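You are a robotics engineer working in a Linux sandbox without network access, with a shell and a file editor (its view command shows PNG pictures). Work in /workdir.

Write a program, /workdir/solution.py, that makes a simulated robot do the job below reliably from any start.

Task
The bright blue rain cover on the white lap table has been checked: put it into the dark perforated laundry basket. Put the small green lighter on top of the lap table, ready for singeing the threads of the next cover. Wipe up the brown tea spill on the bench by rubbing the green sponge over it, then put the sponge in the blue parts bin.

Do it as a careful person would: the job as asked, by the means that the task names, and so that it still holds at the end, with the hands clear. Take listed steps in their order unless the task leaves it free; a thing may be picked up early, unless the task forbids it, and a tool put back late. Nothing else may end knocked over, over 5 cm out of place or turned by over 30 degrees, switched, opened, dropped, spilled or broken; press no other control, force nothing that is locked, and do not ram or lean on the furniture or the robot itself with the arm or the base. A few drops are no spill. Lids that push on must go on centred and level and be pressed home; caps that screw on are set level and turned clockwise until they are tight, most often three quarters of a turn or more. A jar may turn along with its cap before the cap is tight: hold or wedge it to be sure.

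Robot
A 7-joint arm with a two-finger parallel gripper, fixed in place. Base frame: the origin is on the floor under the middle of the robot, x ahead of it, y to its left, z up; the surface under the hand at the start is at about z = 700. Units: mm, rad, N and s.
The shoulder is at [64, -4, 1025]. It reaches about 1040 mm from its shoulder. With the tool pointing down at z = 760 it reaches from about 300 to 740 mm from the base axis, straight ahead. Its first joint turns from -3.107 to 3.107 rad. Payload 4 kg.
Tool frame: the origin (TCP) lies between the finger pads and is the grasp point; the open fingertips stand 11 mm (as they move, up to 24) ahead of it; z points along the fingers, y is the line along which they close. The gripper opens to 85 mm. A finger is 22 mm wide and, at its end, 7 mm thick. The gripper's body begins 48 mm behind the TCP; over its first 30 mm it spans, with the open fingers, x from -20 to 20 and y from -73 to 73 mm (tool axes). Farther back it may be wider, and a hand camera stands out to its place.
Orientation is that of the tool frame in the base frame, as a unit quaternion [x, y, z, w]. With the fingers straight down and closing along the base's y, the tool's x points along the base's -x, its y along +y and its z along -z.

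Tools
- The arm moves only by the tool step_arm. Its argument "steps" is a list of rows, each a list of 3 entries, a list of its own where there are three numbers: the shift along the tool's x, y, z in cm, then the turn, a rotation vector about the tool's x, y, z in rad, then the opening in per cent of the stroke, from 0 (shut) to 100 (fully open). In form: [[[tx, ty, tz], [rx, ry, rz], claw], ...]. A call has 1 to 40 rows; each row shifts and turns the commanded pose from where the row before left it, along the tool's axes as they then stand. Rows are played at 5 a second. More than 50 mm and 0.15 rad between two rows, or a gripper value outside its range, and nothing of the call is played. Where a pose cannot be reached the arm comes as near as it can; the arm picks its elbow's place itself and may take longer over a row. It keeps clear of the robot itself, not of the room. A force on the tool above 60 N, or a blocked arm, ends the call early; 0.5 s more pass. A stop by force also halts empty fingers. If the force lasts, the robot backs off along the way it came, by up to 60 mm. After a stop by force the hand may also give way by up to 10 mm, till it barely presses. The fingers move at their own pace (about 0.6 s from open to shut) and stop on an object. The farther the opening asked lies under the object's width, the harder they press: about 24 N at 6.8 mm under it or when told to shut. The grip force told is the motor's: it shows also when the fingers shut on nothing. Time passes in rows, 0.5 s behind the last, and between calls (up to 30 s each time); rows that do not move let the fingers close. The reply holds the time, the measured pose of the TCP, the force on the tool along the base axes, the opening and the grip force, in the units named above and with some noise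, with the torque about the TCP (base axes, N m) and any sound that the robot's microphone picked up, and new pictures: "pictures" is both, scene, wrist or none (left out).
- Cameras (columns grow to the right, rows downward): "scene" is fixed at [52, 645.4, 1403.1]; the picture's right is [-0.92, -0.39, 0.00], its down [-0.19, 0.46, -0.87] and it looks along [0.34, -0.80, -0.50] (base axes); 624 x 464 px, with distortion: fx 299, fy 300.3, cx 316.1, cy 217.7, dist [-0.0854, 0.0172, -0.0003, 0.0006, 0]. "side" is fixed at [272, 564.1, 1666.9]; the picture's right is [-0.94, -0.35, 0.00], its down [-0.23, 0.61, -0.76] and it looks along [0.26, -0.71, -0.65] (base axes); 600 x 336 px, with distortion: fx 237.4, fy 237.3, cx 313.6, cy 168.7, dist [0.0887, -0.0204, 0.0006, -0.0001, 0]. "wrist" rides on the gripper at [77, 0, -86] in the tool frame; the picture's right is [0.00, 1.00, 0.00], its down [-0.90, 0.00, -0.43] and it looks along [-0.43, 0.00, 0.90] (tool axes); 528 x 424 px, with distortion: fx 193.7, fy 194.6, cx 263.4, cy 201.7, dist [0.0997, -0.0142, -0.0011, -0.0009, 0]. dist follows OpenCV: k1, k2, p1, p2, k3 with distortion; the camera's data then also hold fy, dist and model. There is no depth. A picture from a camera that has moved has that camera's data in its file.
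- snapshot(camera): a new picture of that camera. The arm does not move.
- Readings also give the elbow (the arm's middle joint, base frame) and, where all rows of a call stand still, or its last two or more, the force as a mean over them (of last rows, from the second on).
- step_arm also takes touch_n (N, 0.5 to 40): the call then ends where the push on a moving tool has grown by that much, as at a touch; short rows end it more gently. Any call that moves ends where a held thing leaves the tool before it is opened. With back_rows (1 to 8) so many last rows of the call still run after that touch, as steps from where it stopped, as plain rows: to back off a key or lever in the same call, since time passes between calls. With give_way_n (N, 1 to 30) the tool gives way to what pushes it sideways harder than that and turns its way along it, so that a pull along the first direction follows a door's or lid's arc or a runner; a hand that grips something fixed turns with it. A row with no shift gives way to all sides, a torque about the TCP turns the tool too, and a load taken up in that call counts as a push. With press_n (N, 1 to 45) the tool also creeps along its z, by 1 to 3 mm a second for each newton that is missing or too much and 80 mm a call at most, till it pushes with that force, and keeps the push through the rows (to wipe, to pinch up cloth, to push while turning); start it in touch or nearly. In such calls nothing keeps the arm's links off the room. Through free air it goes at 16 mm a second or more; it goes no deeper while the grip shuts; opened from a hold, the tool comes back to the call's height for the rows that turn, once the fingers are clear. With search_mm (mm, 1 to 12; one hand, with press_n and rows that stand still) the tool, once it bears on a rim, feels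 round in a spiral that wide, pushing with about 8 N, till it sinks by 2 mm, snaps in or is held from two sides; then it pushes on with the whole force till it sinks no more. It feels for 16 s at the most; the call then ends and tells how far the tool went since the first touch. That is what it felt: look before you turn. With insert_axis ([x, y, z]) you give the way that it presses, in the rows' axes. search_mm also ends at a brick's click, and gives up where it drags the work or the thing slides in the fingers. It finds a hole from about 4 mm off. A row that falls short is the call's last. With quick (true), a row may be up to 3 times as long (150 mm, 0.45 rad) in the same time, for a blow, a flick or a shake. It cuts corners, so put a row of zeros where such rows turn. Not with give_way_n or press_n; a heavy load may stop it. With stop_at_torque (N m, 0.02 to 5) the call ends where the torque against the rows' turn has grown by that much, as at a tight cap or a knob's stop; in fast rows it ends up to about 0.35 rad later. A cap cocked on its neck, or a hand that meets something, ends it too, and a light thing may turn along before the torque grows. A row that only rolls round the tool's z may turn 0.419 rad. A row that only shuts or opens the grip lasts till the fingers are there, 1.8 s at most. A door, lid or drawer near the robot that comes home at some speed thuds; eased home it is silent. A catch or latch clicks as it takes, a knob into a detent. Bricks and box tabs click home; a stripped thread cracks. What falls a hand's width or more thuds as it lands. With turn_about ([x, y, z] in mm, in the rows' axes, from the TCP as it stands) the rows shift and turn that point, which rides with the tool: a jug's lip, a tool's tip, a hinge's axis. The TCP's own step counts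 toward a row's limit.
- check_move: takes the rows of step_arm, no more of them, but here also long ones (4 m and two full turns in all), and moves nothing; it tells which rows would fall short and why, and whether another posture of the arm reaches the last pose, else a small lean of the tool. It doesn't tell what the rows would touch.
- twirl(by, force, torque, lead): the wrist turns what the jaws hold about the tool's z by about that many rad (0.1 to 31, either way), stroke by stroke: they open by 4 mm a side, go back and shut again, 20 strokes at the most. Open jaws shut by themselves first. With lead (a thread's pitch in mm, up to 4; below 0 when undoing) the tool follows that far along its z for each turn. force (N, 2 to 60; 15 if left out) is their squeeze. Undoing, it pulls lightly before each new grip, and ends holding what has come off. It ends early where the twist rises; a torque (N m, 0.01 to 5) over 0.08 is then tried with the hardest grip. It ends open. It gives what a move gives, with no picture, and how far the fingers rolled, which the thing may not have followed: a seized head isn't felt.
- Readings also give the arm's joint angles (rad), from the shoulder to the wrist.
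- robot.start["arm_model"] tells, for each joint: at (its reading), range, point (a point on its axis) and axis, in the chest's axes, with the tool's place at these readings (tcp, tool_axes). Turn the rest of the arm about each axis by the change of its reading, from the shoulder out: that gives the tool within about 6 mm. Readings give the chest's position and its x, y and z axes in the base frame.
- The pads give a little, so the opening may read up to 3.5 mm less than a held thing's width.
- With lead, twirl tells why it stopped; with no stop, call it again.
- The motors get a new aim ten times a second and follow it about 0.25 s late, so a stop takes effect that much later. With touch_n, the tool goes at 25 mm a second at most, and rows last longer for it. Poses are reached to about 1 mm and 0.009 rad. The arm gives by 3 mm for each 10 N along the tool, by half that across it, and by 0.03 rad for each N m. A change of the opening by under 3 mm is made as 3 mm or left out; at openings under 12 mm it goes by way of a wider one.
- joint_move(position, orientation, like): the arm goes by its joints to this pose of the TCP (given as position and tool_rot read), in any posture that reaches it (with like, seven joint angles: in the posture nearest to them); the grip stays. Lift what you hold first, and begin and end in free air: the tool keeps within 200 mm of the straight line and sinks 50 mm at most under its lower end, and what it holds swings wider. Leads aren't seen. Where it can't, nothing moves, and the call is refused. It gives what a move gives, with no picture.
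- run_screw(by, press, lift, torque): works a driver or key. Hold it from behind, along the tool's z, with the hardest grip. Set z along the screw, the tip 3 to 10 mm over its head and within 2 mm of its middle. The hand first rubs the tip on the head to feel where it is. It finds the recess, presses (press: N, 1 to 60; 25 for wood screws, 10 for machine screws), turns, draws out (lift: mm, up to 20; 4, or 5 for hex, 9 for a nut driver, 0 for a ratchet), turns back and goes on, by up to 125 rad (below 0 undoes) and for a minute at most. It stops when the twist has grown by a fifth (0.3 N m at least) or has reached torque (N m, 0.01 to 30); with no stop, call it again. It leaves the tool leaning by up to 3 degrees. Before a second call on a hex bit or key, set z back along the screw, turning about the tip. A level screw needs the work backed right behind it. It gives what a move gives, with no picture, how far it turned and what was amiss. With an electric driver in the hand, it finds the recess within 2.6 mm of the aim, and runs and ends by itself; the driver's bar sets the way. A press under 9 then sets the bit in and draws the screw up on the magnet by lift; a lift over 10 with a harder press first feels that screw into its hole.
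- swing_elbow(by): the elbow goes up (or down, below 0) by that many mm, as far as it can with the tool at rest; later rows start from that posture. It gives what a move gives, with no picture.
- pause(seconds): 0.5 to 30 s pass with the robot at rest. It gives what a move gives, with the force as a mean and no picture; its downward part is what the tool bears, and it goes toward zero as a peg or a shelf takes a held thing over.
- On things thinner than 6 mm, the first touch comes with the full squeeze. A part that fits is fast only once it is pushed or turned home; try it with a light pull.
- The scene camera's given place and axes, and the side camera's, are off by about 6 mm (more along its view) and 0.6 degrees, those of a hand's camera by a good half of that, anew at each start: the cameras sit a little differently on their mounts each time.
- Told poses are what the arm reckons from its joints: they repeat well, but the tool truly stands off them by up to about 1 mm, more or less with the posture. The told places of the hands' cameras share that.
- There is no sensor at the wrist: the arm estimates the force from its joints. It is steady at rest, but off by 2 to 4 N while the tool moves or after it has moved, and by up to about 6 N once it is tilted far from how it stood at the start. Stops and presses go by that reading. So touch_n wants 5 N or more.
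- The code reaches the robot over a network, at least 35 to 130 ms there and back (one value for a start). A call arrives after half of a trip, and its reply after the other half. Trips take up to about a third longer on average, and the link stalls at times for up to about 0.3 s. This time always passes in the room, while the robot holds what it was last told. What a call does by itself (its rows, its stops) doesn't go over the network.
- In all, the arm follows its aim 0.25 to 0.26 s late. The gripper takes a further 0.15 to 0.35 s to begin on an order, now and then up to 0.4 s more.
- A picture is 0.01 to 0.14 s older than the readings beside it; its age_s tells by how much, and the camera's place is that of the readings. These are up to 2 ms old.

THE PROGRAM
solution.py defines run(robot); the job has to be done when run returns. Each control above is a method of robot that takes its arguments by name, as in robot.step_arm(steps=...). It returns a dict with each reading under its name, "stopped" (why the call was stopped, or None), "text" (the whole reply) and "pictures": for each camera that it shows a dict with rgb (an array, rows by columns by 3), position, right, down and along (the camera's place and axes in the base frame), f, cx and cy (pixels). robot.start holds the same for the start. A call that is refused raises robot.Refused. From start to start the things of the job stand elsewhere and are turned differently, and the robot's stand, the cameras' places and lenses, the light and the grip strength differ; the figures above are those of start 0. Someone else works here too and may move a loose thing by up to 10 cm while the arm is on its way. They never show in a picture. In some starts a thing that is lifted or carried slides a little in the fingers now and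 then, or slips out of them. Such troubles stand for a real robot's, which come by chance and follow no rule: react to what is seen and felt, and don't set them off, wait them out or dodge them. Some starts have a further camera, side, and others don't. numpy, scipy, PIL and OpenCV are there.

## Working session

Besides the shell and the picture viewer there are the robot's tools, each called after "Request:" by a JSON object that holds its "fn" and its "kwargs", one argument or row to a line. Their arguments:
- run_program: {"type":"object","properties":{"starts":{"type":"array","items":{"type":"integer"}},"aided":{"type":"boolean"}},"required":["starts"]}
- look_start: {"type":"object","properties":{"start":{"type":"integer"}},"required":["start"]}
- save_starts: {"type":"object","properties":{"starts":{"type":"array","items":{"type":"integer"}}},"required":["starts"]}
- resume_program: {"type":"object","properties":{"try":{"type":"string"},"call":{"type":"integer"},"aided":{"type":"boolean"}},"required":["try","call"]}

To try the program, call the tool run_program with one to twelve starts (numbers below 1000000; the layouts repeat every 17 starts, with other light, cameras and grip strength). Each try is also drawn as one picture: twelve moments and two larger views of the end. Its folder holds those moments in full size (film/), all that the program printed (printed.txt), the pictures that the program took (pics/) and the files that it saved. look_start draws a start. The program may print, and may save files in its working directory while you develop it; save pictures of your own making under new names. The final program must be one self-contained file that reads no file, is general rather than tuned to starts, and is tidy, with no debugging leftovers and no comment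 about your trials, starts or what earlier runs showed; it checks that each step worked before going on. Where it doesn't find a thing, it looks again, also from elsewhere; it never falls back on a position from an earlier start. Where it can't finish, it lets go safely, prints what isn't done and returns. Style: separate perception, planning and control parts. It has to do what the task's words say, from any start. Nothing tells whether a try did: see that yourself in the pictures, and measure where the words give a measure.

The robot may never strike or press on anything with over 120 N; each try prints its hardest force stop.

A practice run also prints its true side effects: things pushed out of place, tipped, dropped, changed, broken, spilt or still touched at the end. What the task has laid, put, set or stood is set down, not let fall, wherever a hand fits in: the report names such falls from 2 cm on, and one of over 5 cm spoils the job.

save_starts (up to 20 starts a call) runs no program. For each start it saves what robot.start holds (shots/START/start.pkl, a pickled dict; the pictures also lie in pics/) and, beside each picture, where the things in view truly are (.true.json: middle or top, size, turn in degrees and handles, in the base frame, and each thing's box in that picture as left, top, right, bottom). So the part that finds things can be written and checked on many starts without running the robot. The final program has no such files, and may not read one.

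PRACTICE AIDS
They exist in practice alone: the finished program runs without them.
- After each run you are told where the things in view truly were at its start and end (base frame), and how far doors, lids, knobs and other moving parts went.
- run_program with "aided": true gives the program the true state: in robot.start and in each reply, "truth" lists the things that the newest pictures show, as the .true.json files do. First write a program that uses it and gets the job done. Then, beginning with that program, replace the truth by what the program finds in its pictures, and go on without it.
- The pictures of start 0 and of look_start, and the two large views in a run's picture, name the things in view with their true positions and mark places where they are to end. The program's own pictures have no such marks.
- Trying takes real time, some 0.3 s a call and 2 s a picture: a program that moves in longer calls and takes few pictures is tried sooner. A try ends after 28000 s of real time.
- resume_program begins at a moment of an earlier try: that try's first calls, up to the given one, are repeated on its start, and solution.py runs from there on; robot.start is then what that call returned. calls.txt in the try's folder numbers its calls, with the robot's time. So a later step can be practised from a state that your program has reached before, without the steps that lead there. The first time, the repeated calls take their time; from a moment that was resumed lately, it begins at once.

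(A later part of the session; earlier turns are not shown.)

```bash
cd /workdir; cat > summ.py <<'E'
import pickle, json, glob, numpy as np
for s in range(17):
    d=pickle.load(open(f'shots/{s}/start.pkl','rb'))
    print('==',s,'pos',d['position'],d['tool_rot'],'chest',d['chest position'], list(d['pictures']), 'q',d['joint angles'])
    for c,p in d['pictures'].items(): print('   ',c,p['position'],p['along'],p['rgb'].shape,p['f'],p['dist'])
    seen={}
    for f in glob.glob(f'shots/{s}/pics/*.true.json'):
        for t in json.load(open(f))['things']: seen[t['name']]=t
    for n,t in seen.items():
        print('     ',n,{k:v for k,v in t.items() if k not in('name','box','own_corners')})
E
python3 summ.py
cat > sheet.py <<'E'
import sys, cv2, numpy as np
def sheet(files,out,cols=3,scale=1.0):
    ims=[cv2.imread(f) for f in files]
    h=max(i.shape[0] for i in ims); w=max(i.shape[1] for i in ims)
    rows=(len(ims)+cols-1)//cols
    S=np.zeros((rows*h,cols*w,3),np.uint8)
    for k,i in enumerate(ims):
        S[k//cols*h:k//cols*h+i.shape[0],k%cols*w:k%cols*w+i.shape[1]]=i
        cv2.putText(S,files[k][-28:],(k%cols*w+3,k//cols*h+14),0,0.45,(0,255,255),1)
    if scale!=1: S=cv2.resize(S,None,fx=scale,fy=scale,interpolation=cv2.INTER_AREA if scale<1 else cv2.INTER_CUBIC)
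    cv2.imwrite(out,S)
if __name__=='__main__':
    sheet(sys.argv[4:],sys.argv[1],int(sys.argv[2]),float(sys.argv[3]))
E
mkdir -p v; python3 sheet.py v/a.png 3 1 shots/{0..8}/pics/000_wrist.png;  python3 sheet.py v/b.png 3 1 shots/{9..16}/pics/000_wrist.png; python3 sheet.py v/c.png 3 1 shots/{0..8}/pics/000_scene.png
```

```text
== 0 pos [368.4, -75.2, 1259.6] [0.0, 1.0, 0.0, 0.001] chest [-0.2, 0.2, 1024.9] ['scene', 'wrist', 'side'] q [0.801, 0.093, 1.222, 1.124, -0.096, 1.984, -2.761]
    scene [  52.   645.4 1403.1] [ 0.3397 -0.7988 -0.4965] (464, 624, 3) 299.0 [-0.0854  0.0172 -0.0003  0.0006  0.    ]
    wrist [ 290.   -74.4 1345.5] [ 0.4318  0.0016 -0.902 ] (424, 528, 3) 193.7 [ 0.0997 -0.0142 -0.0011 -0.0009  0.    ]
    side [ 272.   564.1 1666.9] [ 0.2631 -0.7092 -0.6541] (336, 600, 3) 237.4 [ 0.0887 -0.0204  0.0006 -0.0001  0.    ]
      bright blue rain cover {'centre': [844.0, 83.0, 960.0], 'corners': [[949.0, 197.0, 959.0], [773.0, 185.0, 956.0], [748.0, 39.0, 958.0], [898.0, -77.0, 972.0]], 'top_z': 986.0, 'lies_open': 0.9, 'neck': [933.0, 67.0, 953.0]}
      laundry basket {'centre': [770.0, -615.0, 874.0], 'size': [422.0, 442.0, 340.0], 'yaw': -90.0, 'tilt': 0, 'foot_top_z': [704.0, 1044.0]}
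      thread lighter {'centre': [350.0, 143.0, 706.0], 'size': [81.0, 24.0, 12.0], 'yaw': -124.0, 'tilt': 0, 'foot_top_z': [700.0, 712.0]}
      lap table top {'top': [780.0, -20.0, 950.0], 'size': [400.0, 260.0], 'yaw': -90.0}
      scouring sponge {'centre': [330.0, -330.0, 713.0], 'corners': [[372.0, -334.0, 714.0], [350.0, -292.0, 714.0], [288.0, -326.0, 714.0], [310.0, -368.0, 714.0]], 'top_z': 726.0}
      parts bin {'centre': [336.0, -597.0, 762.0], 'size': [150.0, 235.0, 125.0], 'yaw': 11.0, 'tilt': 0, 'foot_top_z': [700.0, 825.0], 'handles': [[357.0, -710.0, 765.0]]}
== 1 pos [262.2, 269.7, 1274.8] [0.0, 1.0, 0.0, 0.0] chest [-0.3, 0.1, 1024.8] ['scene', 'wrist', 'side'] q [0.935, 0.136, 0.016, 0.963, -0.002, 2.042, 2.22]
    scene [ 222.4  645.7 1403. ] [ 0.4248 -0.7386 -0.5235] (464, 624, 3) 315.3 [-0.0854  0.0172 -0.0003  0.0006  0.    ]
    wrist [ 184.5  271.2 1360.8] [ 4.291e-01 -3.000e-04 -9.033e-01] (424, 528, 3) 193.7 [ 0.0997 -0.0142 -0.0011 -0.0009  0.    ]
    side [1414.4  385.2 1706.2] [-0.6548 -0.3915 -0.6465] (336, 600, 3) 337.7 [ 0.0887 -0.0204  0.0006 -0.0001  0.    ]
      bright blue rain cover {'centre': [894.0, 433.0, 960.0], 'corners': [[999.0, 547.0, 959.0], [823.0, 535.0, 956.0], [798.0, 389.0, 958.0], [948.0, 273.0, 972.0]], 'top_z': 986.0, 'lies_open': 0.9, 'neck': [983.0, 417.0, 953.0]}
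      laundry basket {'centre': [820.0, -265.0, 874.0], 'size': [422.0, 442.0, 340.0], 'yaw': -90.0, 'tilt': 0, 'foot_top_z': [704.0, 1044.0]}
      thread lighter {'centre': [248.0, 181.0, 706.0], 'size': [81.0, 24.0, 12.0], 'yaw': 102.0, 'tilt': 0, 'foot_top_z': [700.0, 712.0]}
      lap table top {'top': [830.0, 330.0, 950.0], 'size': [400.0, 260.0], 'yaw': -90.0}
      scouring sponge {'centre': [380.0, 20.0, 713.0], 'corners': [[422.0, 16.0, 714.0], [400.0, 58.0, 714.0], [338.0, 24.0, 714.0], [360.0, -18.0, 714.0]], 'top_z': 726.0}
      parts bin {'centre': [360.0, -147.0, 762.0], 'size': [150.0, 235.0, 125.0], 'yaw': 98.0, 'tilt': 0, 'foot_top_z': [700.0, 825.0], 'handles': [[473.0, -132.0, 765.0]]}
== 2 pos [304.3, -221.2, 1234.0] [0.001, 1.0, 0.0, 0.0] chest [0.1, -0.0, 1024.9] ['scene', 'wrist', 'side'] q [-0.567, 0.07, 0.194, 1.182, -0.014, 1.892, -2.386]
    scene [ 223.3  497.3 1402. ] [ 0.564  -0.4502 -0.6922] (464, 624, 3) 273.3 [-0.0854  0.0172 -0.0003  0.0006  0.    ]
    wrist [ 226.4 -221.7 1320. ] [ 0.4314 -0.001  -0.9022] (424, 528, 3) 193.7 [ 0.0997 -0.0142 -0.0011 -0.0009  0.    ]
    side [ 834.4  874.6 2120.1] [-0.1533 -0.6486 -0.7456] (336, 600, 3) 360.7 [ 0.0887 -0.0204  0.0006 -0.0001  0.    ]
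      bright blue rain cover {'centre': [844.0, 183.0, 960.0], 'corners': [[949.0, 297.0, 959.0], [773.0, 285.0, 956.0], [748.0, 139.0, 958.0], [898.0, 23.0, 972.0]], 'top_z': 986.0, 'lies_open': 0.9, 'neck': [933.0, 167.0, 953.0]}
      laundry basket {'centre': [770.0, -515.0, 874.0], 'size': [422.0, 442.0, 340.0], 'yaw': -90.0, 'tilt': 0, 'foot_top_z': [704.0, 1044.0]}
      thread lighter {'centre': [323.0, 367.0, 706.0], 'size': [81.0, 24.0, 12.0], 'yaw': -77.0, 'tilt': 0, 'foot_top_z': [700.0, 712.0]}
      lap table top {'top': [780.0, 80.0, 950.0], 'size': [400.0, 260.0], 'yaw': -90.0}
      scouring sponge {'centre': [330.0, -230.0, 713.0], 'corners': [[372.0, -234.0, 714.0], [350.0, -192.0, 714.0], [288.0, -226.0, 714.0], [310.0, -268.0, 714.0]], 'top_z': 726.0}
      parts bin {'centre': [317.0, -449.0, 762.0], 'size': [150.0, 235.0, 125.0], 'yaw': -41.0, 'tilt': 0, 'foot_top_z': [700.0, 825.0], 'handles': [[242.0, -536.0, 765.0]]}
      bottle cap {'centre': [508.0, -308.0, 891.0], 'size': [31.0, 31.0, 13.0], 'yaw': 110.0, 'tilt': 0, 'foot_top_z': [884.0, 897.0]}
== 3 pos [168.6, -335.6, 1233.8] [0.0, 1.0, 0.0, -0.001] chest [0.1, -0.0, 1025.0] ['scene', 'wrist', 'side'] q [-0.927, 0.129, 0.417, 1.122, -0.054, 1.901, -1.819]
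    scene [ 400.4 -647.4 1560.7] [ 0.0757  0.442  -0.8938] (464, 624, 3) 298.1 [-0.0854  0.0172 -0.0003  0.0006  0.    ]
    wrist [  92.4 -337.5 1319.9] [ 4.291e-01 -2.000e-04 -9.032e-01] (424, 528, 3) 193.7 [ 0.0997 -0.0142 -0.0011 -0.0009  0.    ]
    side [ 718.2  384.8 1905.2] [-0.127  -0.5867 -0.7998] (336, 600, 3) 281.9 [ 0.0887 -0.0204  0.0006 -0.0001  0.    ]
      bright blue rain cover {'centre': [844.0, 83.0, 960.0], 'corners': [[949.0, 197.0, 959.0], [773.0, 185.0, 956.0], [748.0, 39.0, 958.0], [898.0, -77.0, 972.0]], 'top_z': 986.0, 'lies_open': 0.9, 'neck': [933.0, 67.0, 953.0]}
      laundry basket {'centre': [770.0, -615.0, 874.0], 'size': [422.0, 442.0, 340.0], 'yaw': -90.0, 'tilt': 0, 'foot_top_z': [704.0, 1044.0]}
      thread lighter {'centre': [345.0, -48.0, 706.0], 'size': [81.0, 24.0, 12.0], 'yaw': -87.0, 'tilt': 0, 'foot_top_z': [700.0, 712.0]}
      lap table top {'top': [780.0, -20.0, 950.0], 'size': [400.0, 260.0], 'yaw': -90.0}
      scouring sponge {'centre': [330.0, -330.0, 713.0], 'corners': [[372.0, -334.0, 714.0], [350.0, -292.0, 714.0], [288.0, -326.0, 714.0], [310.0, -368.0, 714.0]], 'top_z': 726.0}
      parts bin {'centre': [296.0, -549.0, 762.0], 'size': [150.0, 235.0, 125.0], 'yaw': 31.0, 'tilt': 0, 'foot_top_z': [700.0, 825.0], 'handles': [[354.0, -647.0, 765.0]]}
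== 4 pos [363.5, 96.4, 1234.5] [0.002, 1.0, 0.003, 0.0] chest [0.0, 0.0, 1024.7] ['scene', 'wrist', 'side'] q [2.142, -0.22, 1.51, 1.232, 0.229, 1.913, 2.583]
    scene [  52.4  646.3 1402.1] [ 0.4005 -0.6286 -0.6667] (464, 624, 3) 284.2 [-0.0854  0.0172 -0.0003  0.0006  0.    ]
    wrist [ 286.8   97.5 1320.7] [ 0.4306  0.0041 -0.9025] (424, 528, 3) 193.7 [ 0.0997 -0.0142 -0.0011 -0.0009  0.    ]
    side [1182.5 -176.2 1987. ] [-0.416   0.1431 -0.898 ] (336, 600, 3) 302.7 [ 0.0887 -0.0204  0.0006 -0.0001  0.    ]
      bright blue rain cover {'centre': [844.0, 383.0, 960.0], 'corners': [[949.0, 497.0, 959.0], [773.0, 485.0, 956.0], [748.0, 339.0, 958.0], [898.0, 223.0, 972.0]], 'top_z': 986.0, 'lies_open': 0.9, 'neck': [933.0, 367.0, 953.0]}
      laundry basket {'centre': [770.0, -315.0, 874.0], 'size': [422.0, 442.0, 340.0], 'yaw': -90.0, 'tilt': 0, 'foot_top_z': [704.0, 1044.0]}
      thread lighter {'centre': [323.0, 552.0, 706.0], 'size': [81.0, 24.0, 12.0], 'yaw': -80.0, 'tilt': 0, 'foot_top_z': [700.0, 712.0]}
      lap table top {'top': [780.0, 280.0, 950.0], 'size': [400.0, 260.0], 'yaw': -90.0}
      scouring sponge {'centre': [330.0, -30.0, 713.0], 'corners': [[372.0, -34.0, 714.0], [350.0, 8.0, 714.0], [288.0, -26.0, 714.0], [310.0, -68.0, 714.0]], 'top_z': 726.0}
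      parts bin {'centre': [347.0, -303.0, 762.0], 'size': [150.0, 235.0, 125.0], 'yaw': -165.0, 'tilt': 0, 'foot_top_z': [700.0, 825.0], 'handles': [[318.0, -192.0, 765.0]]}
      bottle cap {'centre': [508.0, -108.0, 891.0], 'size': [31.0, 31.0, 13.0], 'yaw': 110.0, 'tilt': 0, 'foot_top_z': [884.0, 897.0]}
== 5 pos [354.6, 123.2, 1233.6] [0.003, 1.0, -0.002, -0.001] chest [-0.2, -0.2, 1024.9] ['scene', 'wrist', 'side'] q [0.333, 0.054, -0.066, 1.199, 0.007, 1.892, 2.738]
    scene [ 401.4  645.5 1402.5] [ 0.246  -0.7642 -0.5962] (464, 624, 3) 353.7 [-0.0854  0.0172 -0.0003  0.0006  0.    ]
    wrist [ 278.7  124.9 1320.1] [ 0.4283 -0.0043 -0.9037] (424, 528, 3) 193.7 [ 0.0997 -0.0142 -0.0011 -0.0009  0.    ]
    side [ 532.7  741.3 1648.7] [ 0.0191 -0.7844 -0.6199] (336, 600, 3) 260.2 [ 0.0887 -0.0204  0.0006 -0.0001  0.    ]
      bright blue rain cover {'centre': [844.0, 183.0, 960.0], 'corners': [[949.0, 297.0, 959.0], [773.0, 285.0, 956.0], [748.0, 139.0, 958.0], [898.0, 23.0, 972.0]], 'top_z': 986.0, 'lies_open': 0.9, 'neck': [933.0, 167.0, 953.0]}
      laundry basket {'centre': [770.0, -515.0, 874.0], 'size': [422.0, 442.0, 340.0], 'yaw': -90.0, 'tilt': 0, 'foot_top_z': [704.0, 1044.0]}
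      thread lighter {'centre': [322.0, 266.0, 706.0], 'size': [81.0, 24.0, 12.0], 'yaw': -13.0, 'tilt': 0, 'foot_top_z': [700.0, 712.0]}
      lap table top {'top': [780.0, 80.0, 950.0], 'size': [400.0, 260.0], 'yaw': -90.0}
      scouring sponge {'centre': [330.0, -230.0, 713.0], 'corners': [[372.0, -234.0, 714.0], [350.0, -192.0, 714.0], [288.0, -226.0, 714.0], [310.0, -268.0, 714.0]], 'top_z': 726.0}
      parts bin {'centre': [288.0, -398.0, 762.0], 'size': [150.0, 235.0, 125.0], 'yaw': -119.0, 'tilt': 0, 'foot_top_z': [700.0, 825.0], 'handles': [[188.0, -342.0, 765.0]]}
== 6 pos [367.6, 81.9, 1234.1] [0.001, 1.0, 0.001, 0.001] chest [0.0, -0.0, 1025.0] ['scene', 'wrist', 'side'] q [2.182, -0.356, 1.349, 1.234, 0.377, 1.96, 2.443]
    scene [ 399.1  644.8 1403.5] [-0.1582 -0.8915 -0.4245] (464, 624, 3) 288.1 [-0.0854  0.0172 -0.0003  0.0006  0.    ]
    wrist [ 290.5   80.2 1320.1] [ 0.4298  0.001  -0.9029] (424, 528, 3) 193.7 [ 0.0997 -0.0142 -0.0011 -0.0009  0.    ]
    side [-234.8 -757.  1674.8] [ 0.691   0.3713 -0.6202] (336, 600, 3) 324.1 [ 0.0887 -0.0204  0.0006 -0.0001  0.    ]
      bright blue rain cover {'centre': [844.0, 183.0, 960.0], 'corners': [[949.0, 297.0, 959.0], [773.0, 285.0, 956.0], [748.0, 139.0, 958.0], [898.0, 23.0, 972.0]], 'top_z': 986.0, 'lies_open': 0.9, 'neck': [933.0, 167.0, 953.0]}
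      laundry basket {'centre': [770.0, -515.0, 874.0], 'size': [422.0, 442.0, 340.0], 'yaw': -90.0, 'tilt': 0, 'foot_top_z': [704.0, 1044.0]}
      thread lighter {'centre': [441.0, 208.0, 706.0], 'size': [81.0, 24.0, 12.0], 'yaw': -85.0, 'tilt': 0, 'foot_top_z': [700.0, 712.0]}
      lap table top {'top': [780.0, 80.0, 950.0], 'size': [400.0, 260.0], 'yaw': -90.0}
      scouring sponge {'centre': [330.0, -230.0, 713.0], 'corners': [[372.0, -234.0, 714.0], [350.0, -192.0, 714.0], [288.0, -226.0, 714.0], [310.0, -268.0, 714.0]], 'top_z': 726.0}
      parts bin {'centre': [312.0, -400.0, 762.0], 'size': [150.0, 235.0, 125.0], 'yaw': 71.0, 'tilt': 0, 'foot_top_z': [700.0, 825.0], 'handles': [[420.0, -438.0, 765.0]]}
== 7 pos [358.7, 113.6, 1234.1] [0.0, 1.0, 0.0, 0.001] chest [0.1, 0.0, 1024.8] ['scene', 'wrist', 'side'] q [0.215, 0.054, -0.159, 1.197, 0.009, 1.888, 2.772]
    scene [ 402.1 -646.6 1401.7] [ 0.3668  0.5837 -0.7244] (464, 624, 3) 253.0 [-0.0854  0.0172 -0.0003  0.0006  0.    ]
    wrist [ 280.8  112.7 1320. ] [ 4.306e-01  5.000e-04 -9.025e-01] (424, 528, 3) 193.7 [ 0.0997 -0.0142 -0.0011 -0.0009  0.    ]
    side [1246.3 -722.9 2190. ] [-0.3806  0.3738 -0.8458] (336, 600, 3) 354.5 [ 0.0887 -0.0204  0.0006 -0.0001  0.    ]
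      bright blue rain cover {'centre': [844.0, 283.0, 960.0], 'corners': [[949.0, 397.0, 959.0], [773.0, 385.0, 956.0], [748.0, 239.0, 958.0], [898.0, 123.0, 972.0]], 'top_z': 986.0, 'lies_open': 0.9, 'neck': [933.0, 267.0, 953.0]}
      laundry basket {'centre': [770.0, -415.0, 874.0], 'size': [422.0, 442.0, 340.0], 'yaw': -90.0, 'tilt': 0, 'foot_top_z': [704.0, 1044.0]}
      thread lighter {'centre': [280.0, 294.0, 706.0], 'size': [81.0, 24.0, 12.0], 'yaw': 154.0, 'tilt': 0, 'foot_top_z': [700.0, 712.0]}
      lap table top {'top': [780.0, 180.0, 950.0], 'size': [400.0, 260.0], 'yaw': -90.0}
      scouring sponge {'centre': [330.0, -130.0, 713.0], 'corners': [[372.0, -134.0, 714.0], [350.0, -92.0, 714.0], [288.0, -126.0, 714.0], [310.0, -168.0, 714.0]], 'top_z': 726.0}
      parts bin {'centre': [265.0, -280.0, 762.0], 'size': [150.0, 235.0, 125.0], 'yaw': 26.0, 'tilt': 0, 'foot_top_z': [700.0, 825.0], 'handles': [[315.0, -383.0, 765.0]]}
== 8 pos [374.3, -34.4, 1233.6] [0.001, 1.0, -0.001, 0.0] chest [0.1, -0.1, 1024.9] ['scene', 'wrist', 'side'] q [1.848, -0.407, 1.285, 1.239, 0.431, 1.988, 2.735]
    scene [ 402.  -497.6 1561. ] [ 0.3395  0.412  -0.8456] (464, 624, 3) 253.0 [-0.0854  0.0172 -0.0003  0.0006  0.    ]
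    wrist [ 296.7  -32.9 1319.5] [ 0.431  -0.0025 -0.9024] (424, 528, 3) 193.7 [ 0.0997 -0.0142 -0.0011 -0.0009  0.    ]
    side [  698.1 -1028.4  1703.7] [-0.1378  0.73   -0.6694] (336, 600, 3) 333.9 [ 0.0887 -0.0204  0.0006 -0.0001  0.    ]
      bright blue rain cover {'centre': [844.0, 283.0, 960.0], 'corners': [[949.0, 397.0, 959.0], [773.0, 385.0, 956.0], [748.0, 239.0, 958.0], [898.0, 123.0, 972.0]], 'top_z': 986.0, 'lies_open': 0.9, 'neck': [933.0, 267.0, 953.0]}
      laundry basket {'centre': [770.0, -415.0, 874.0], 'size': [422.0, 442.0, 340.0], 'yaw': -90.0, 'tilt': 0, 'foot_top_z': [704.0, 1044.0]}
      thread lighter {'centre': [201.0, 403.0, 706.0], 'size': [81.0, 24.0, 12.0], 'yaw': -105.0, 'tilt': 0, 'foot_top_z': [700.0, 712.0]}
      lap table top {'top': [780.0, 180.0, 950.0], 'size': [400.0, 260.0], 'yaw': -90.0}
      scouring sponge {'centre': [330.0, -130.0, 713.0], 'corners': [[372.0, -134.0, 714.0], [350.0, -92.0, 714.0], [288.0, -126.0, 714.0], [310.0, -168.0, 714.0]], 'top_z': 726.0}
      parts bin {'centre': [278.0, -324.0, 762.0], 'size': [150.0, 235.0, 125.0], 'yaw': 60.0, 'tilt': 0, 'foot_top_z': [700.0, 825.0], 'handles': [[378.0, -380.0, 765.0]]}
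      bottle cap {'centre': [508.0, -208.0, 891.0], 'size': [31.0, 31.0, 13.0], 'yaw': 110.0, 'tilt': 0, 'foot_top_z': [884.0, 897.0]}
== 9 pos [400.5, 226.7, 1233.7] [0.0, 1.0, 0.0, 0.0] chest [0.2, 0.1, 1024.8] ['scene', 'wrist', 'side'] q [0.534, 0.283, -0.086, 0.918, 0.026, 1.943, 2.536]
    scene [ 400.3 -645.6 1402.1] [ 0.0397  0.7438 -0.6673] (464, 624, 3) 273.8 [-0.0854  0.0172 -0.0003  0.0006  0.    ]
    wrist [ 325.3  227.7 1319.6] [ 4.295e-01  4.000e-04 -9.030e-01] (424, 528, 3) 193.7 [ 0.0997 -0.0142 -0.0011 -0.0009  0.    ]
    side [ 286.5 -662.2 1960.2] [ 0.2968  0.4946 -0.8169] (336, 600, 3) 299.9 [ 0.0887 -0.0204  0.0006 -0.0001  0.    ]
      bright blue rain cover {'centre': [844.0, 383.0, 960.0], 'corners': [[949.0, 497.0, 959.0], [773.0, 485.0, 956.0], [748.0, 339.0, 958.0], [898.0, 223.0, 972.0]], 'top_z': 986.0, 'lies_open': 0.9, 'neck': [933.0, 367.0, 953.0]}
      laundry basket {'centre': [770.0, -315.0, 874.0], 'size': [422.0, 442.0, 340.0], 'yaw': -90.0, 'tilt': 0, 'foot_top_z': [704.0, 1044.0]}
      thread lighter {'centre': [266.0, 266.0, 706.0], 'size': [81.0, 24.0, 12.0], 'yaw': 10.0, 'tilt': 0, 'foot_top_z': [700.0, 712.0]}
      lap table top {'top': [780.0, 280.0, 950.0], 'size': [400.0, 260.0], 'yaw': -90.0}
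      scouring sponge {'centre': [330.0, -30.0, 713.0], 'corners': [[372.0, -34.0, 714.0], [350.0, 8.0, 714.0], [288.0, -26.0, 714.0], [310.0, -68.0, 714.0]], 'top_z': 726.0}
      parts bin {'centre': [272.0, -251.0, 762.0], 'size': [150.0, 235.0, 125.0], 'yaw': 154.0, 'tilt': 0, 'foot_top_z': [700.0, 825.0], 'handles': [[322.0, -148.0, 765.0]]}
== 10 pos [323.9, -191.4, 1263.3] [0.0, 1.0, -0.002, 0.001] chest [0.1, 0.1, 1024.9] ['scene', 'wrist', 'side'] q [-0.401, 0.087, 0.272, 1.063, -0.024, 1.991, -2.48]
    scene [ 221.5  645.8 1562.1] [ 0.256  -0.7063 -0.6601] (464, 624, 3) 329.0 [-0.0854  0.0172 -0.0003  0.0006  0.    ]
    wrist [ 245.1 -190.4 1349.3] [ 0.4309 -0.003  -0.9024] (424, 528, 3) 193.7 [ 0.0997 -0.0142 -0.0011 -0.0009  0.    ]
    side [ 623.1  720.5 1881.6] [-0.0583 -0.6246 -0.7788] (336, 600, 3) 277.6 [ 0.0887 -0.0204  0.0006 -0.0001  0.    ]
      bright blue rain cover {'centre': [844.0, 383.0, 960.0], 'corners': [[949.0, 497.0, 959.0], [773.0, 485.0, 956.0], [748.0, 339.0, 958.0], [898.0, 223.0, 972.0]], 'top_z': 986.0, 'lies_open': 0.9, 'neck': [933.0, 367.0, 953.0]}
      laundry basket {'centre': [770.0, -315.0, 874.0], 'size': [422.0, 442.0, 340.0], 'yaw': -90.0, 'tilt': 0, 'foot_top_z': [704.0, 1044.0]}
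      thread lighter {'centre': [395.0, 383.0, 706.0], 'size': [81.0, 24.0, 12.0], 'yaw': -176.0, 'tilt': 0, 'foot_top_z': [700.0, 712.0]}
      lap table top {'top': [780.0, 280.0, 950.0], 'size': [400.0, 260.0], 'yaw': -90.0}
      scouring sponge {'centre': [330.0, -30.0, 713.0], 'corners': [[372.0, -34.0, 714.0], [350.0, 8.0, 714.0], [288.0, -26.0, 714.0], [310.0, -68.0, 714.0]], 'top_z': 726.0}
      parts bin {'centre': [315.0, -284.0, 762.0], 'size': [150.0, 235.0, 125.0], 'yaw': -136.0, 'tilt': 0, 'foot_top_z': [700.0, 825.0], 'handles': [[236.0, -201.0, 765.0]]}
      bottle cap {'centre': [508.0, -108.0, 891.0], 'size': [31.0, 31.0, 13.0], 'yaw': 110.0, 'tilt': 0, 'foot_top_z': [884.0, 897.0]}
== 11 pos [295.7, -232.7, 1234.0] [0.0, 1.0, 0.0, 0.0] chest [-0.1, -0.0, 1024.8] ['scene', 'wrist', 'side'] q [-0.475, 0.073, 0.349, 1.182, -0.024, 1.892, -2.327]
    scene [ 223.2  495.9 1403.5] [ 0.5525 -0.7108 -0.4352] (464, 624, 3) 282.9 [-0.0854  0.0172 -0.0003  0.0006  0.    ]
    wrist [ 220.3 -232.1 1319.9] [ 4.285e-01 -5.000e-04 -9.036e-01] (424, 528, 3) 193.7 [ 0.0997 -0.0142 -0.0011 -0.0009  0.    ]
    side [  470.2 -1204.7  1602.3] [ 0.1138  0.8251 -0.5534] (336, 600, 3) 380.6 [ 0.0887 -0.0204  0.0006 -0.0001  0.    ]
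      bright blue rain cover {'centre': [844.0, 183.0, 960.0], 'corners': [[949.0, 297.0, 959.0], [773.0, 285.0, 956.0], [748.0, 139.0, 958.0], [898.0, 23.0, 972.0]], 'top_z': 986.0, 'lies_open': 0.9, 'neck': [933.0, 167.0, 953.0]}
      laundry basket {'centre': [770.0, -515.0, 874.0], 'size': [422.0, 442.0, 340.0], 'yaw': -90.0, 'tilt': 0, 'foot_top_z': [704.0, 1044.0]}
      thread lighter {'centre': [382.0, 71.0, 706.0], 'size': [81.0, 24.0, 12.0], 'yaw': -162.0, 'tilt': 0, 'foot_top_z': [700.0, 712.0]}
      lap table top {'top': [780.0, 80.0, 950.0], 'size': [400.0, 260.0], 'yaw': -90.0}
      scouring sponge {'centre': [330.0, -230.0, 713.0], 'corners': [[372.0, -234.0, 714.0], [350.0, -192.0, 714.0], [288.0, -226.0, 714.0], [310.0, -268.0, 714.0]], 'top_z': 726.0}
      parts bin {'centre': [294.0, -475.0, 762.0], 'size': [150.0, 235.0, 125.0], 'yaw': 65.0, 'tilt': 0, 'foot_top_z': [700.0, 825.0], 'handles': [[398.0, -523.0, 765.0]]}
      bottle cap {'centre': [508.0, -308.0, 891.0], 'size': [31.0, 31.0, 13.0], 'yaw': 110.0, 'tilt': 0, 'foot_top_z': [884.0, 897.0]}
== 12 pos [372.2, 57.9, 1233.8] [0.0, 1.0, 0.0, 0.001] chest [0.2, -0.0, 1024.7] ['scene', 'wrist', 'side'] q [2.115, -0.375, 1.321, 1.237, 0.396, 1.97, 2.492]
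    scene [ 222.4 -647.1 1561.6] [ 0.4239  0.506  -0.7512] (464, 624, 3) 327.9 [-0.0854  0.0172 -0.0003  0.0006  0.    ]
    wrist [ 293.4   58.6 1319.6] [ 0.4314  0.     -0.9022] (424, 528, 3) 193.7 [ 0.0997 -0.0142 -0.0011 -0.0009  0.    ]
    side [ 485.6 -767.9 1923.6] [ 0.09    0.5896 -0.8027] (336, 600, 3) 320.3 [ 0.0887 -0.0204  0.0006 -0.0001  0.    ]
      bright blue rain cover {'centre': [844.0, 333.0, 960.0], 'corners': [[949.0, 447.0, 959.0], [773.0, 435.0, 956.0], [748.0, 289.0, 958.0], [898.0, 173.0, 972.0]], 'top_z': 986.0, 'lies_open': 0.9, 'neck': [933.0, 317.0, 953.0]}
      laundry basket {'centre': [770.0, -365.0, 874.0], 'size': [422.0, 442.0, 340.0], 'yaw': -90.0, 'tilt': 0, 'foot_top_z': [704.0, 1044.0]}
      thread lighter {'centre': [361.0, 354.0, 706.0], 'size': [81.0, 24.0, 12.0], 'yaw': -179.0, 'tilt': 0, 'foot_top_z': [700.0, 712.0]}
      lap table top {'top': [780.0, 230.0, 950.0], 'size': [400.0, 260.0], 'yaw': -90.0}
      scouring sponge {'centre': [330.0, -80.0, 713.0], 'corners': [[372.0, -84.0, 714.0], [350.0, -42.0, 714.0], [288.0, -76.0, 714.0], [310.0, -118.0, 714.0]], 'top_z': 726.0}
      parts bin {'centre': [323.0, -339.0, 762.0], 'size': [150.0, 235.0, 125.0], 'yaw': -5.0, 'tilt': 0, 'foot_top_z': [700.0, 825.0], 'handles': [[312.0, -453.0, 765.0]]}
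      bottle cap {'centre': [508.0, -158.0, 891.0], 'size': [31.0, 31.0, 13.0], 'yaw': 110.0, 'tilt': 0, 'foot_top_z': [884.0, 897.0]}
== 13 pos [317.7, 332.4, 1234.6] [0.0, 1.0, 0.001, 0.001] chest [0.1, -0.1, 1024.9] ['scene', 'wrist', 'side'] q [0.935, 0.311, 0.045, 0.873, -0.016, 1.957, 2.246]
    scene [ 400.9  645.3 1402.7] [ 0.1474 -0.8031 -0.5774] (464, 624, 3) 363.6 [-0.0854  0.0172 -0.0003  0.0006  0.    ]
    wrist [ 241.5  330.9 1320.3] [ 4.321e-01  3.000e-04 -9.019e-01] (424, 528, 3) 193.7 [ 0.0997 -0.0142 -0.0011 -0.0009  0.    ]
    side [ 607.3 -746.1 1935.8] [-0.0681  0.5174 -0.853 ] (336, 600, 3) 285.2 [ 0.0887 -0.0204  0.0006 -0.0001  0.    ]
      bright blue rain cover {'centre': [844.0, 333.0, 960.0], 'corners': [[949.0, 447.0, 959.0], [773.0, 435.0, 956.0], [748.0, 289.0, 958.0], [898.0, 173.0, 972.0]], 'top_z': 986.0, 'lies_open': 0.9, 'neck': [933.0, 317.0, 953.0]}
      laundry basket {'centre': [770.0, -365.0, 874.0], 'size': [422.0, 442.0, 340.0], 'yaw': -90.0, 'tilt': 0, 'foot_top_z': [704.0, 1044.0]}
      thread lighter {'centre': [241.0, 260.0, 706.0], 'size': [81.0, 24.0, 12.0], 'yaw': -18.0, 'tilt': 0, 'foot_top_z': [700.0, 712.0]}
      lap table top {'top': [780.0, 230.0, 950.0], 'size': [400.0, 260.0], 'yaw': -90.0}
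      scouring sponge {'centre': [330.0, -80.0, 713.0], 'corners': [[372.0, -84.0, 714.0], [350.0, -42.0, 714.0], [288.0, -76.0, 714.0], [310.0, -118.0, 714.0]], 'top_z': 726.0}
      parts bin {'centre': [338.0, -350.0, 762.0], 'size': [150.0, 235.0, 125.0], 'yaw': -168.0, 'tilt': 0, 'foot_top_z': [700.0, 825.0], 'handles': [[314.0, -238.0, 765.0]]}
== 14 pos [312.7, -209.8, 1234.2] [0.0, 1.0, 0.0, 0.0] chest [0.0, 0.0, 1024.9] ['scene', 'wrist', 'side'] q [-0.403, 0.065, 0.33, 1.187, -0.023, 1.892, -2.416]
    scene [ 401.1  644.9 1403.3] [ 0.2002 -0.8636 -0.4627] (464, 624, 3) 316.4 [-0.0854  0.0172 -0.0003  0.0006  0.    ]
    wrist [ 237.1 -210.4 1320.2] [ 4.306e-01 -8.000e-04 -9.026e-01] (424, 528, 3) 193.7 [ 0.0997 -0.0142 -0.0011 -0.0009  0.    ]
    side [1280.8 -168.  1877.9] [-0.6276 -0.1039 -0.7715] (336, 600, 3) 386.4 [ 0.0887 -0.0204  0.0006 -0.0001  0.    ]
      bright blue rain cover {'centre': [844.0, 183.0, 960.0], 'corners': [[949.0, 297.0, 959.0], [773.0, 285.0, 956.0], [748.0, 139.0, 958.0], [898.0, 23.0, 972.0]], 'top_z': 986.0, 'lies_open': 0.9, 'neck': [933.0, 167.0, 953.0]}
      laundry basket {'centre': [770.0, -515.0, 874.0], 'size': [422.0, 442.0, 340.0], 'yaw': -90.0, 'tilt': 0, 'foot_top_z': [704.0, 1044.0]}
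      thread lighter {'centre': [324.0, 89.0, 706.0], 'size': [81.0, 24.0, 12.0], 'yaw': 161.0, 'tilt': 0, 'foot_top_z': [700.0, 712.0]}
      lap table top {'top': [780.0, 80.0, 950.0], 'size': [400.0, 260.0], 'yaw': -90.0}
      scouring sponge {'centre': [330.0, -230.0, 713.0], 'corners': [[372.0, -234.0, 714.0], [350.0, -192.0, 714.0], [288.0, -226.0, 714.0], [310.0, -268.0, 714.0]], 'top_z': 726.0}
      parts bin {'centre': [311.0, -425.0, 762.0], 'size': [150.0, 235.0, 125.0], 'yaw': 112.0, 'tilt': 0, 'foot_top_z': [700.0, 825.0], 'handles': [[417.0, -381.0, 765.0]]}
      bottle cap {'centre': [508.0, -308.0, 891.0], 'size': [31.0, 31.0, 13.0], 'yaw': 110.0, 'tilt': 0, 'foot_top_z': [884.0, 897.0]}
== 15 pos [304.0, 297.4, 1233.2] [-0.001, 1.0, 0.0, 0.0] chest [-0.2, -0.2, 1024.8] ['scene', 'wrist', 'side'] q [0.923, 0.211, 0.061, 1.012, -0.014, 1.918, 2.276]
    scene [ 402.5  646.1 1402.5] [ 0.4289 -0.6733 -0.6022] (464, 624, 3) 276.9 [-0.0854  0.0172 -0.0003  0.0006  0.    ]
    wrist [ 225.9  298.5 1319.4] [ 4.301e-01  6.000e-04 -9.028e-01] (424, 528, 3) 193.7 [ 0.0997 -0.0142 -0.0011 -0.0009  0.    ]
    side [  74.1 -641.2 1849.7] [ 0.48    0.4421 -0.7577] (336, 600, 3) 290.0 [ 0.0887 -0.0204  0.0006 -0.0001  0.    ]
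      bright blue rain cover {'centre': [844.0, 433.0, 960.0], 'corners': [[949.0, 547.0, 959.0], [773.0, 535.0, 956.0], [748.0, 389.0, 958.0], [898.0, 273.0, 972.0]], 'top_z': 986.0, 'lies_open': 0.9, 'neck': [933.0, 417.0, 953.0]}
      laundry basket {'centre': [770.0, -265.0, 874.0], 'size': [422.0, 442.0, 340.0], 'yaw': -90.0, 'tilt': 0, 'foot_top_z': [704.0, 1044.0]}
      thread lighter {'centre': [324.0, 336.0, 706.0], 'size': [81.0, 24.0, 12.0], 'yaw': -81.0, 'tilt': 0, 'foot_top_z': [700.0, 712.0]}
      lap table top {'top': [780.0, 330.0, 950.0], 'size': [400.0, 260.0], 'yaw': -90.0}
      scouring sponge {'centre': [330.0, 20.0, 713.0], 'corners': [[372.0, 16.0, 714.0], [350.0, 58.0, 714.0], [288.0, 24.0, 714.0], [310.0, -18.0, 714.0]], 'top_z': 726.0}
      parts bin {'centre': [280.0, -206.0, 762.0], 'size': [150.0, 235.0, 125.0], 'yaw': 166.0, 'tilt': 0, 'foot_top_z': [700.0, 825.0], 'handles': [[307.0, -95.0, 765.0]]}
== 16 pos [373.0, -49.8, 1234.2] [0.001, 1.0, 0.0, 0.001] chest [0.1, -0.0, 1024.9] ['scene', 'wrist', 'side'] q [0.358, 0.033, 0.553, 1.223, -0.019, 1.888, -2.953]
    scene [  53.4  496.8 1402.4] [ 0.5792 -0.5435 -0.6076] (464, 624, 3) 333.1 [-0.0854  0.0172 -0.0003  0.0006  0.    ]
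    wrist [ 297.   -48.9 1320.2] [ 0.4309 -0.     -0.9024] (424, 528, 3) 193.7 [ 0.0997 -0.0142 -0.0011 -0.0009  0.    ]
    side [  824.9 -1060.3  1700.6] [-0.2129  0.6926 -0.6892] (336, 600, 3) 318.4 [ 0.0887 -0.0204  0.0006 -0.0001  0.    ]
      bright blue rain cover {'centre': [894.0, 233.0, 960.0], 'corners': [[999.0, 347.0, 959.0], [823.0, 335.0, 956.0], [798.0, 189.0, 958.0], [948.0, 73.0, 972.0]], 'top_z': 986.0, 'lies_open': 0.9, 'neck': [983.0, 217.0, 953.0]}
      laundry basket {'centre': [820.0, -465.0, 874.0], 'size': [422.0, 442.0, 340.0], 'yaw': -90.0, 'tilt': 0, 'foot_top_z': [704.0, 1044.0]}
      thread lighter {'centre': [261.0, 282.0, 706.0], 'size': [81.0, 24.0, 12.0], 'yaw': 178.0, 'tilt': 0, 'foot_top_z': [700.0, 712.0]}
      lap table top {'top': [830.0, 130.0, 950.0], 'size': [400.0, 260.0], 'yaw': -90.0}
      scouring sponge {'centre': [380.0, -180.0, 713.0], 'corners': [[422.0, -184.0, 714.0], [400.0, -142.0, 714.0], [338.0, -176.0, 714.0], [360.0, -218.0, 714.0]], 'top_z': 726.0}
      parts bin {'centre': [340.0, -397.0, 762.0], 'size': [150.0, 235.0, 125.0], 'yaw': -165.0, 'tilt': 0, 'foot_top_z': [700.0, 825.0], 'handles': [[309.0, -287.0, 765.0]]}
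      bottle cap {'centre': [558.0, -258.0, 891.0], 'size': [31.0, 31.0, 13.0], 'yaw': 110.0, 'tilt': 0, 'foot_top_z': [884.0, 897.0]}
```

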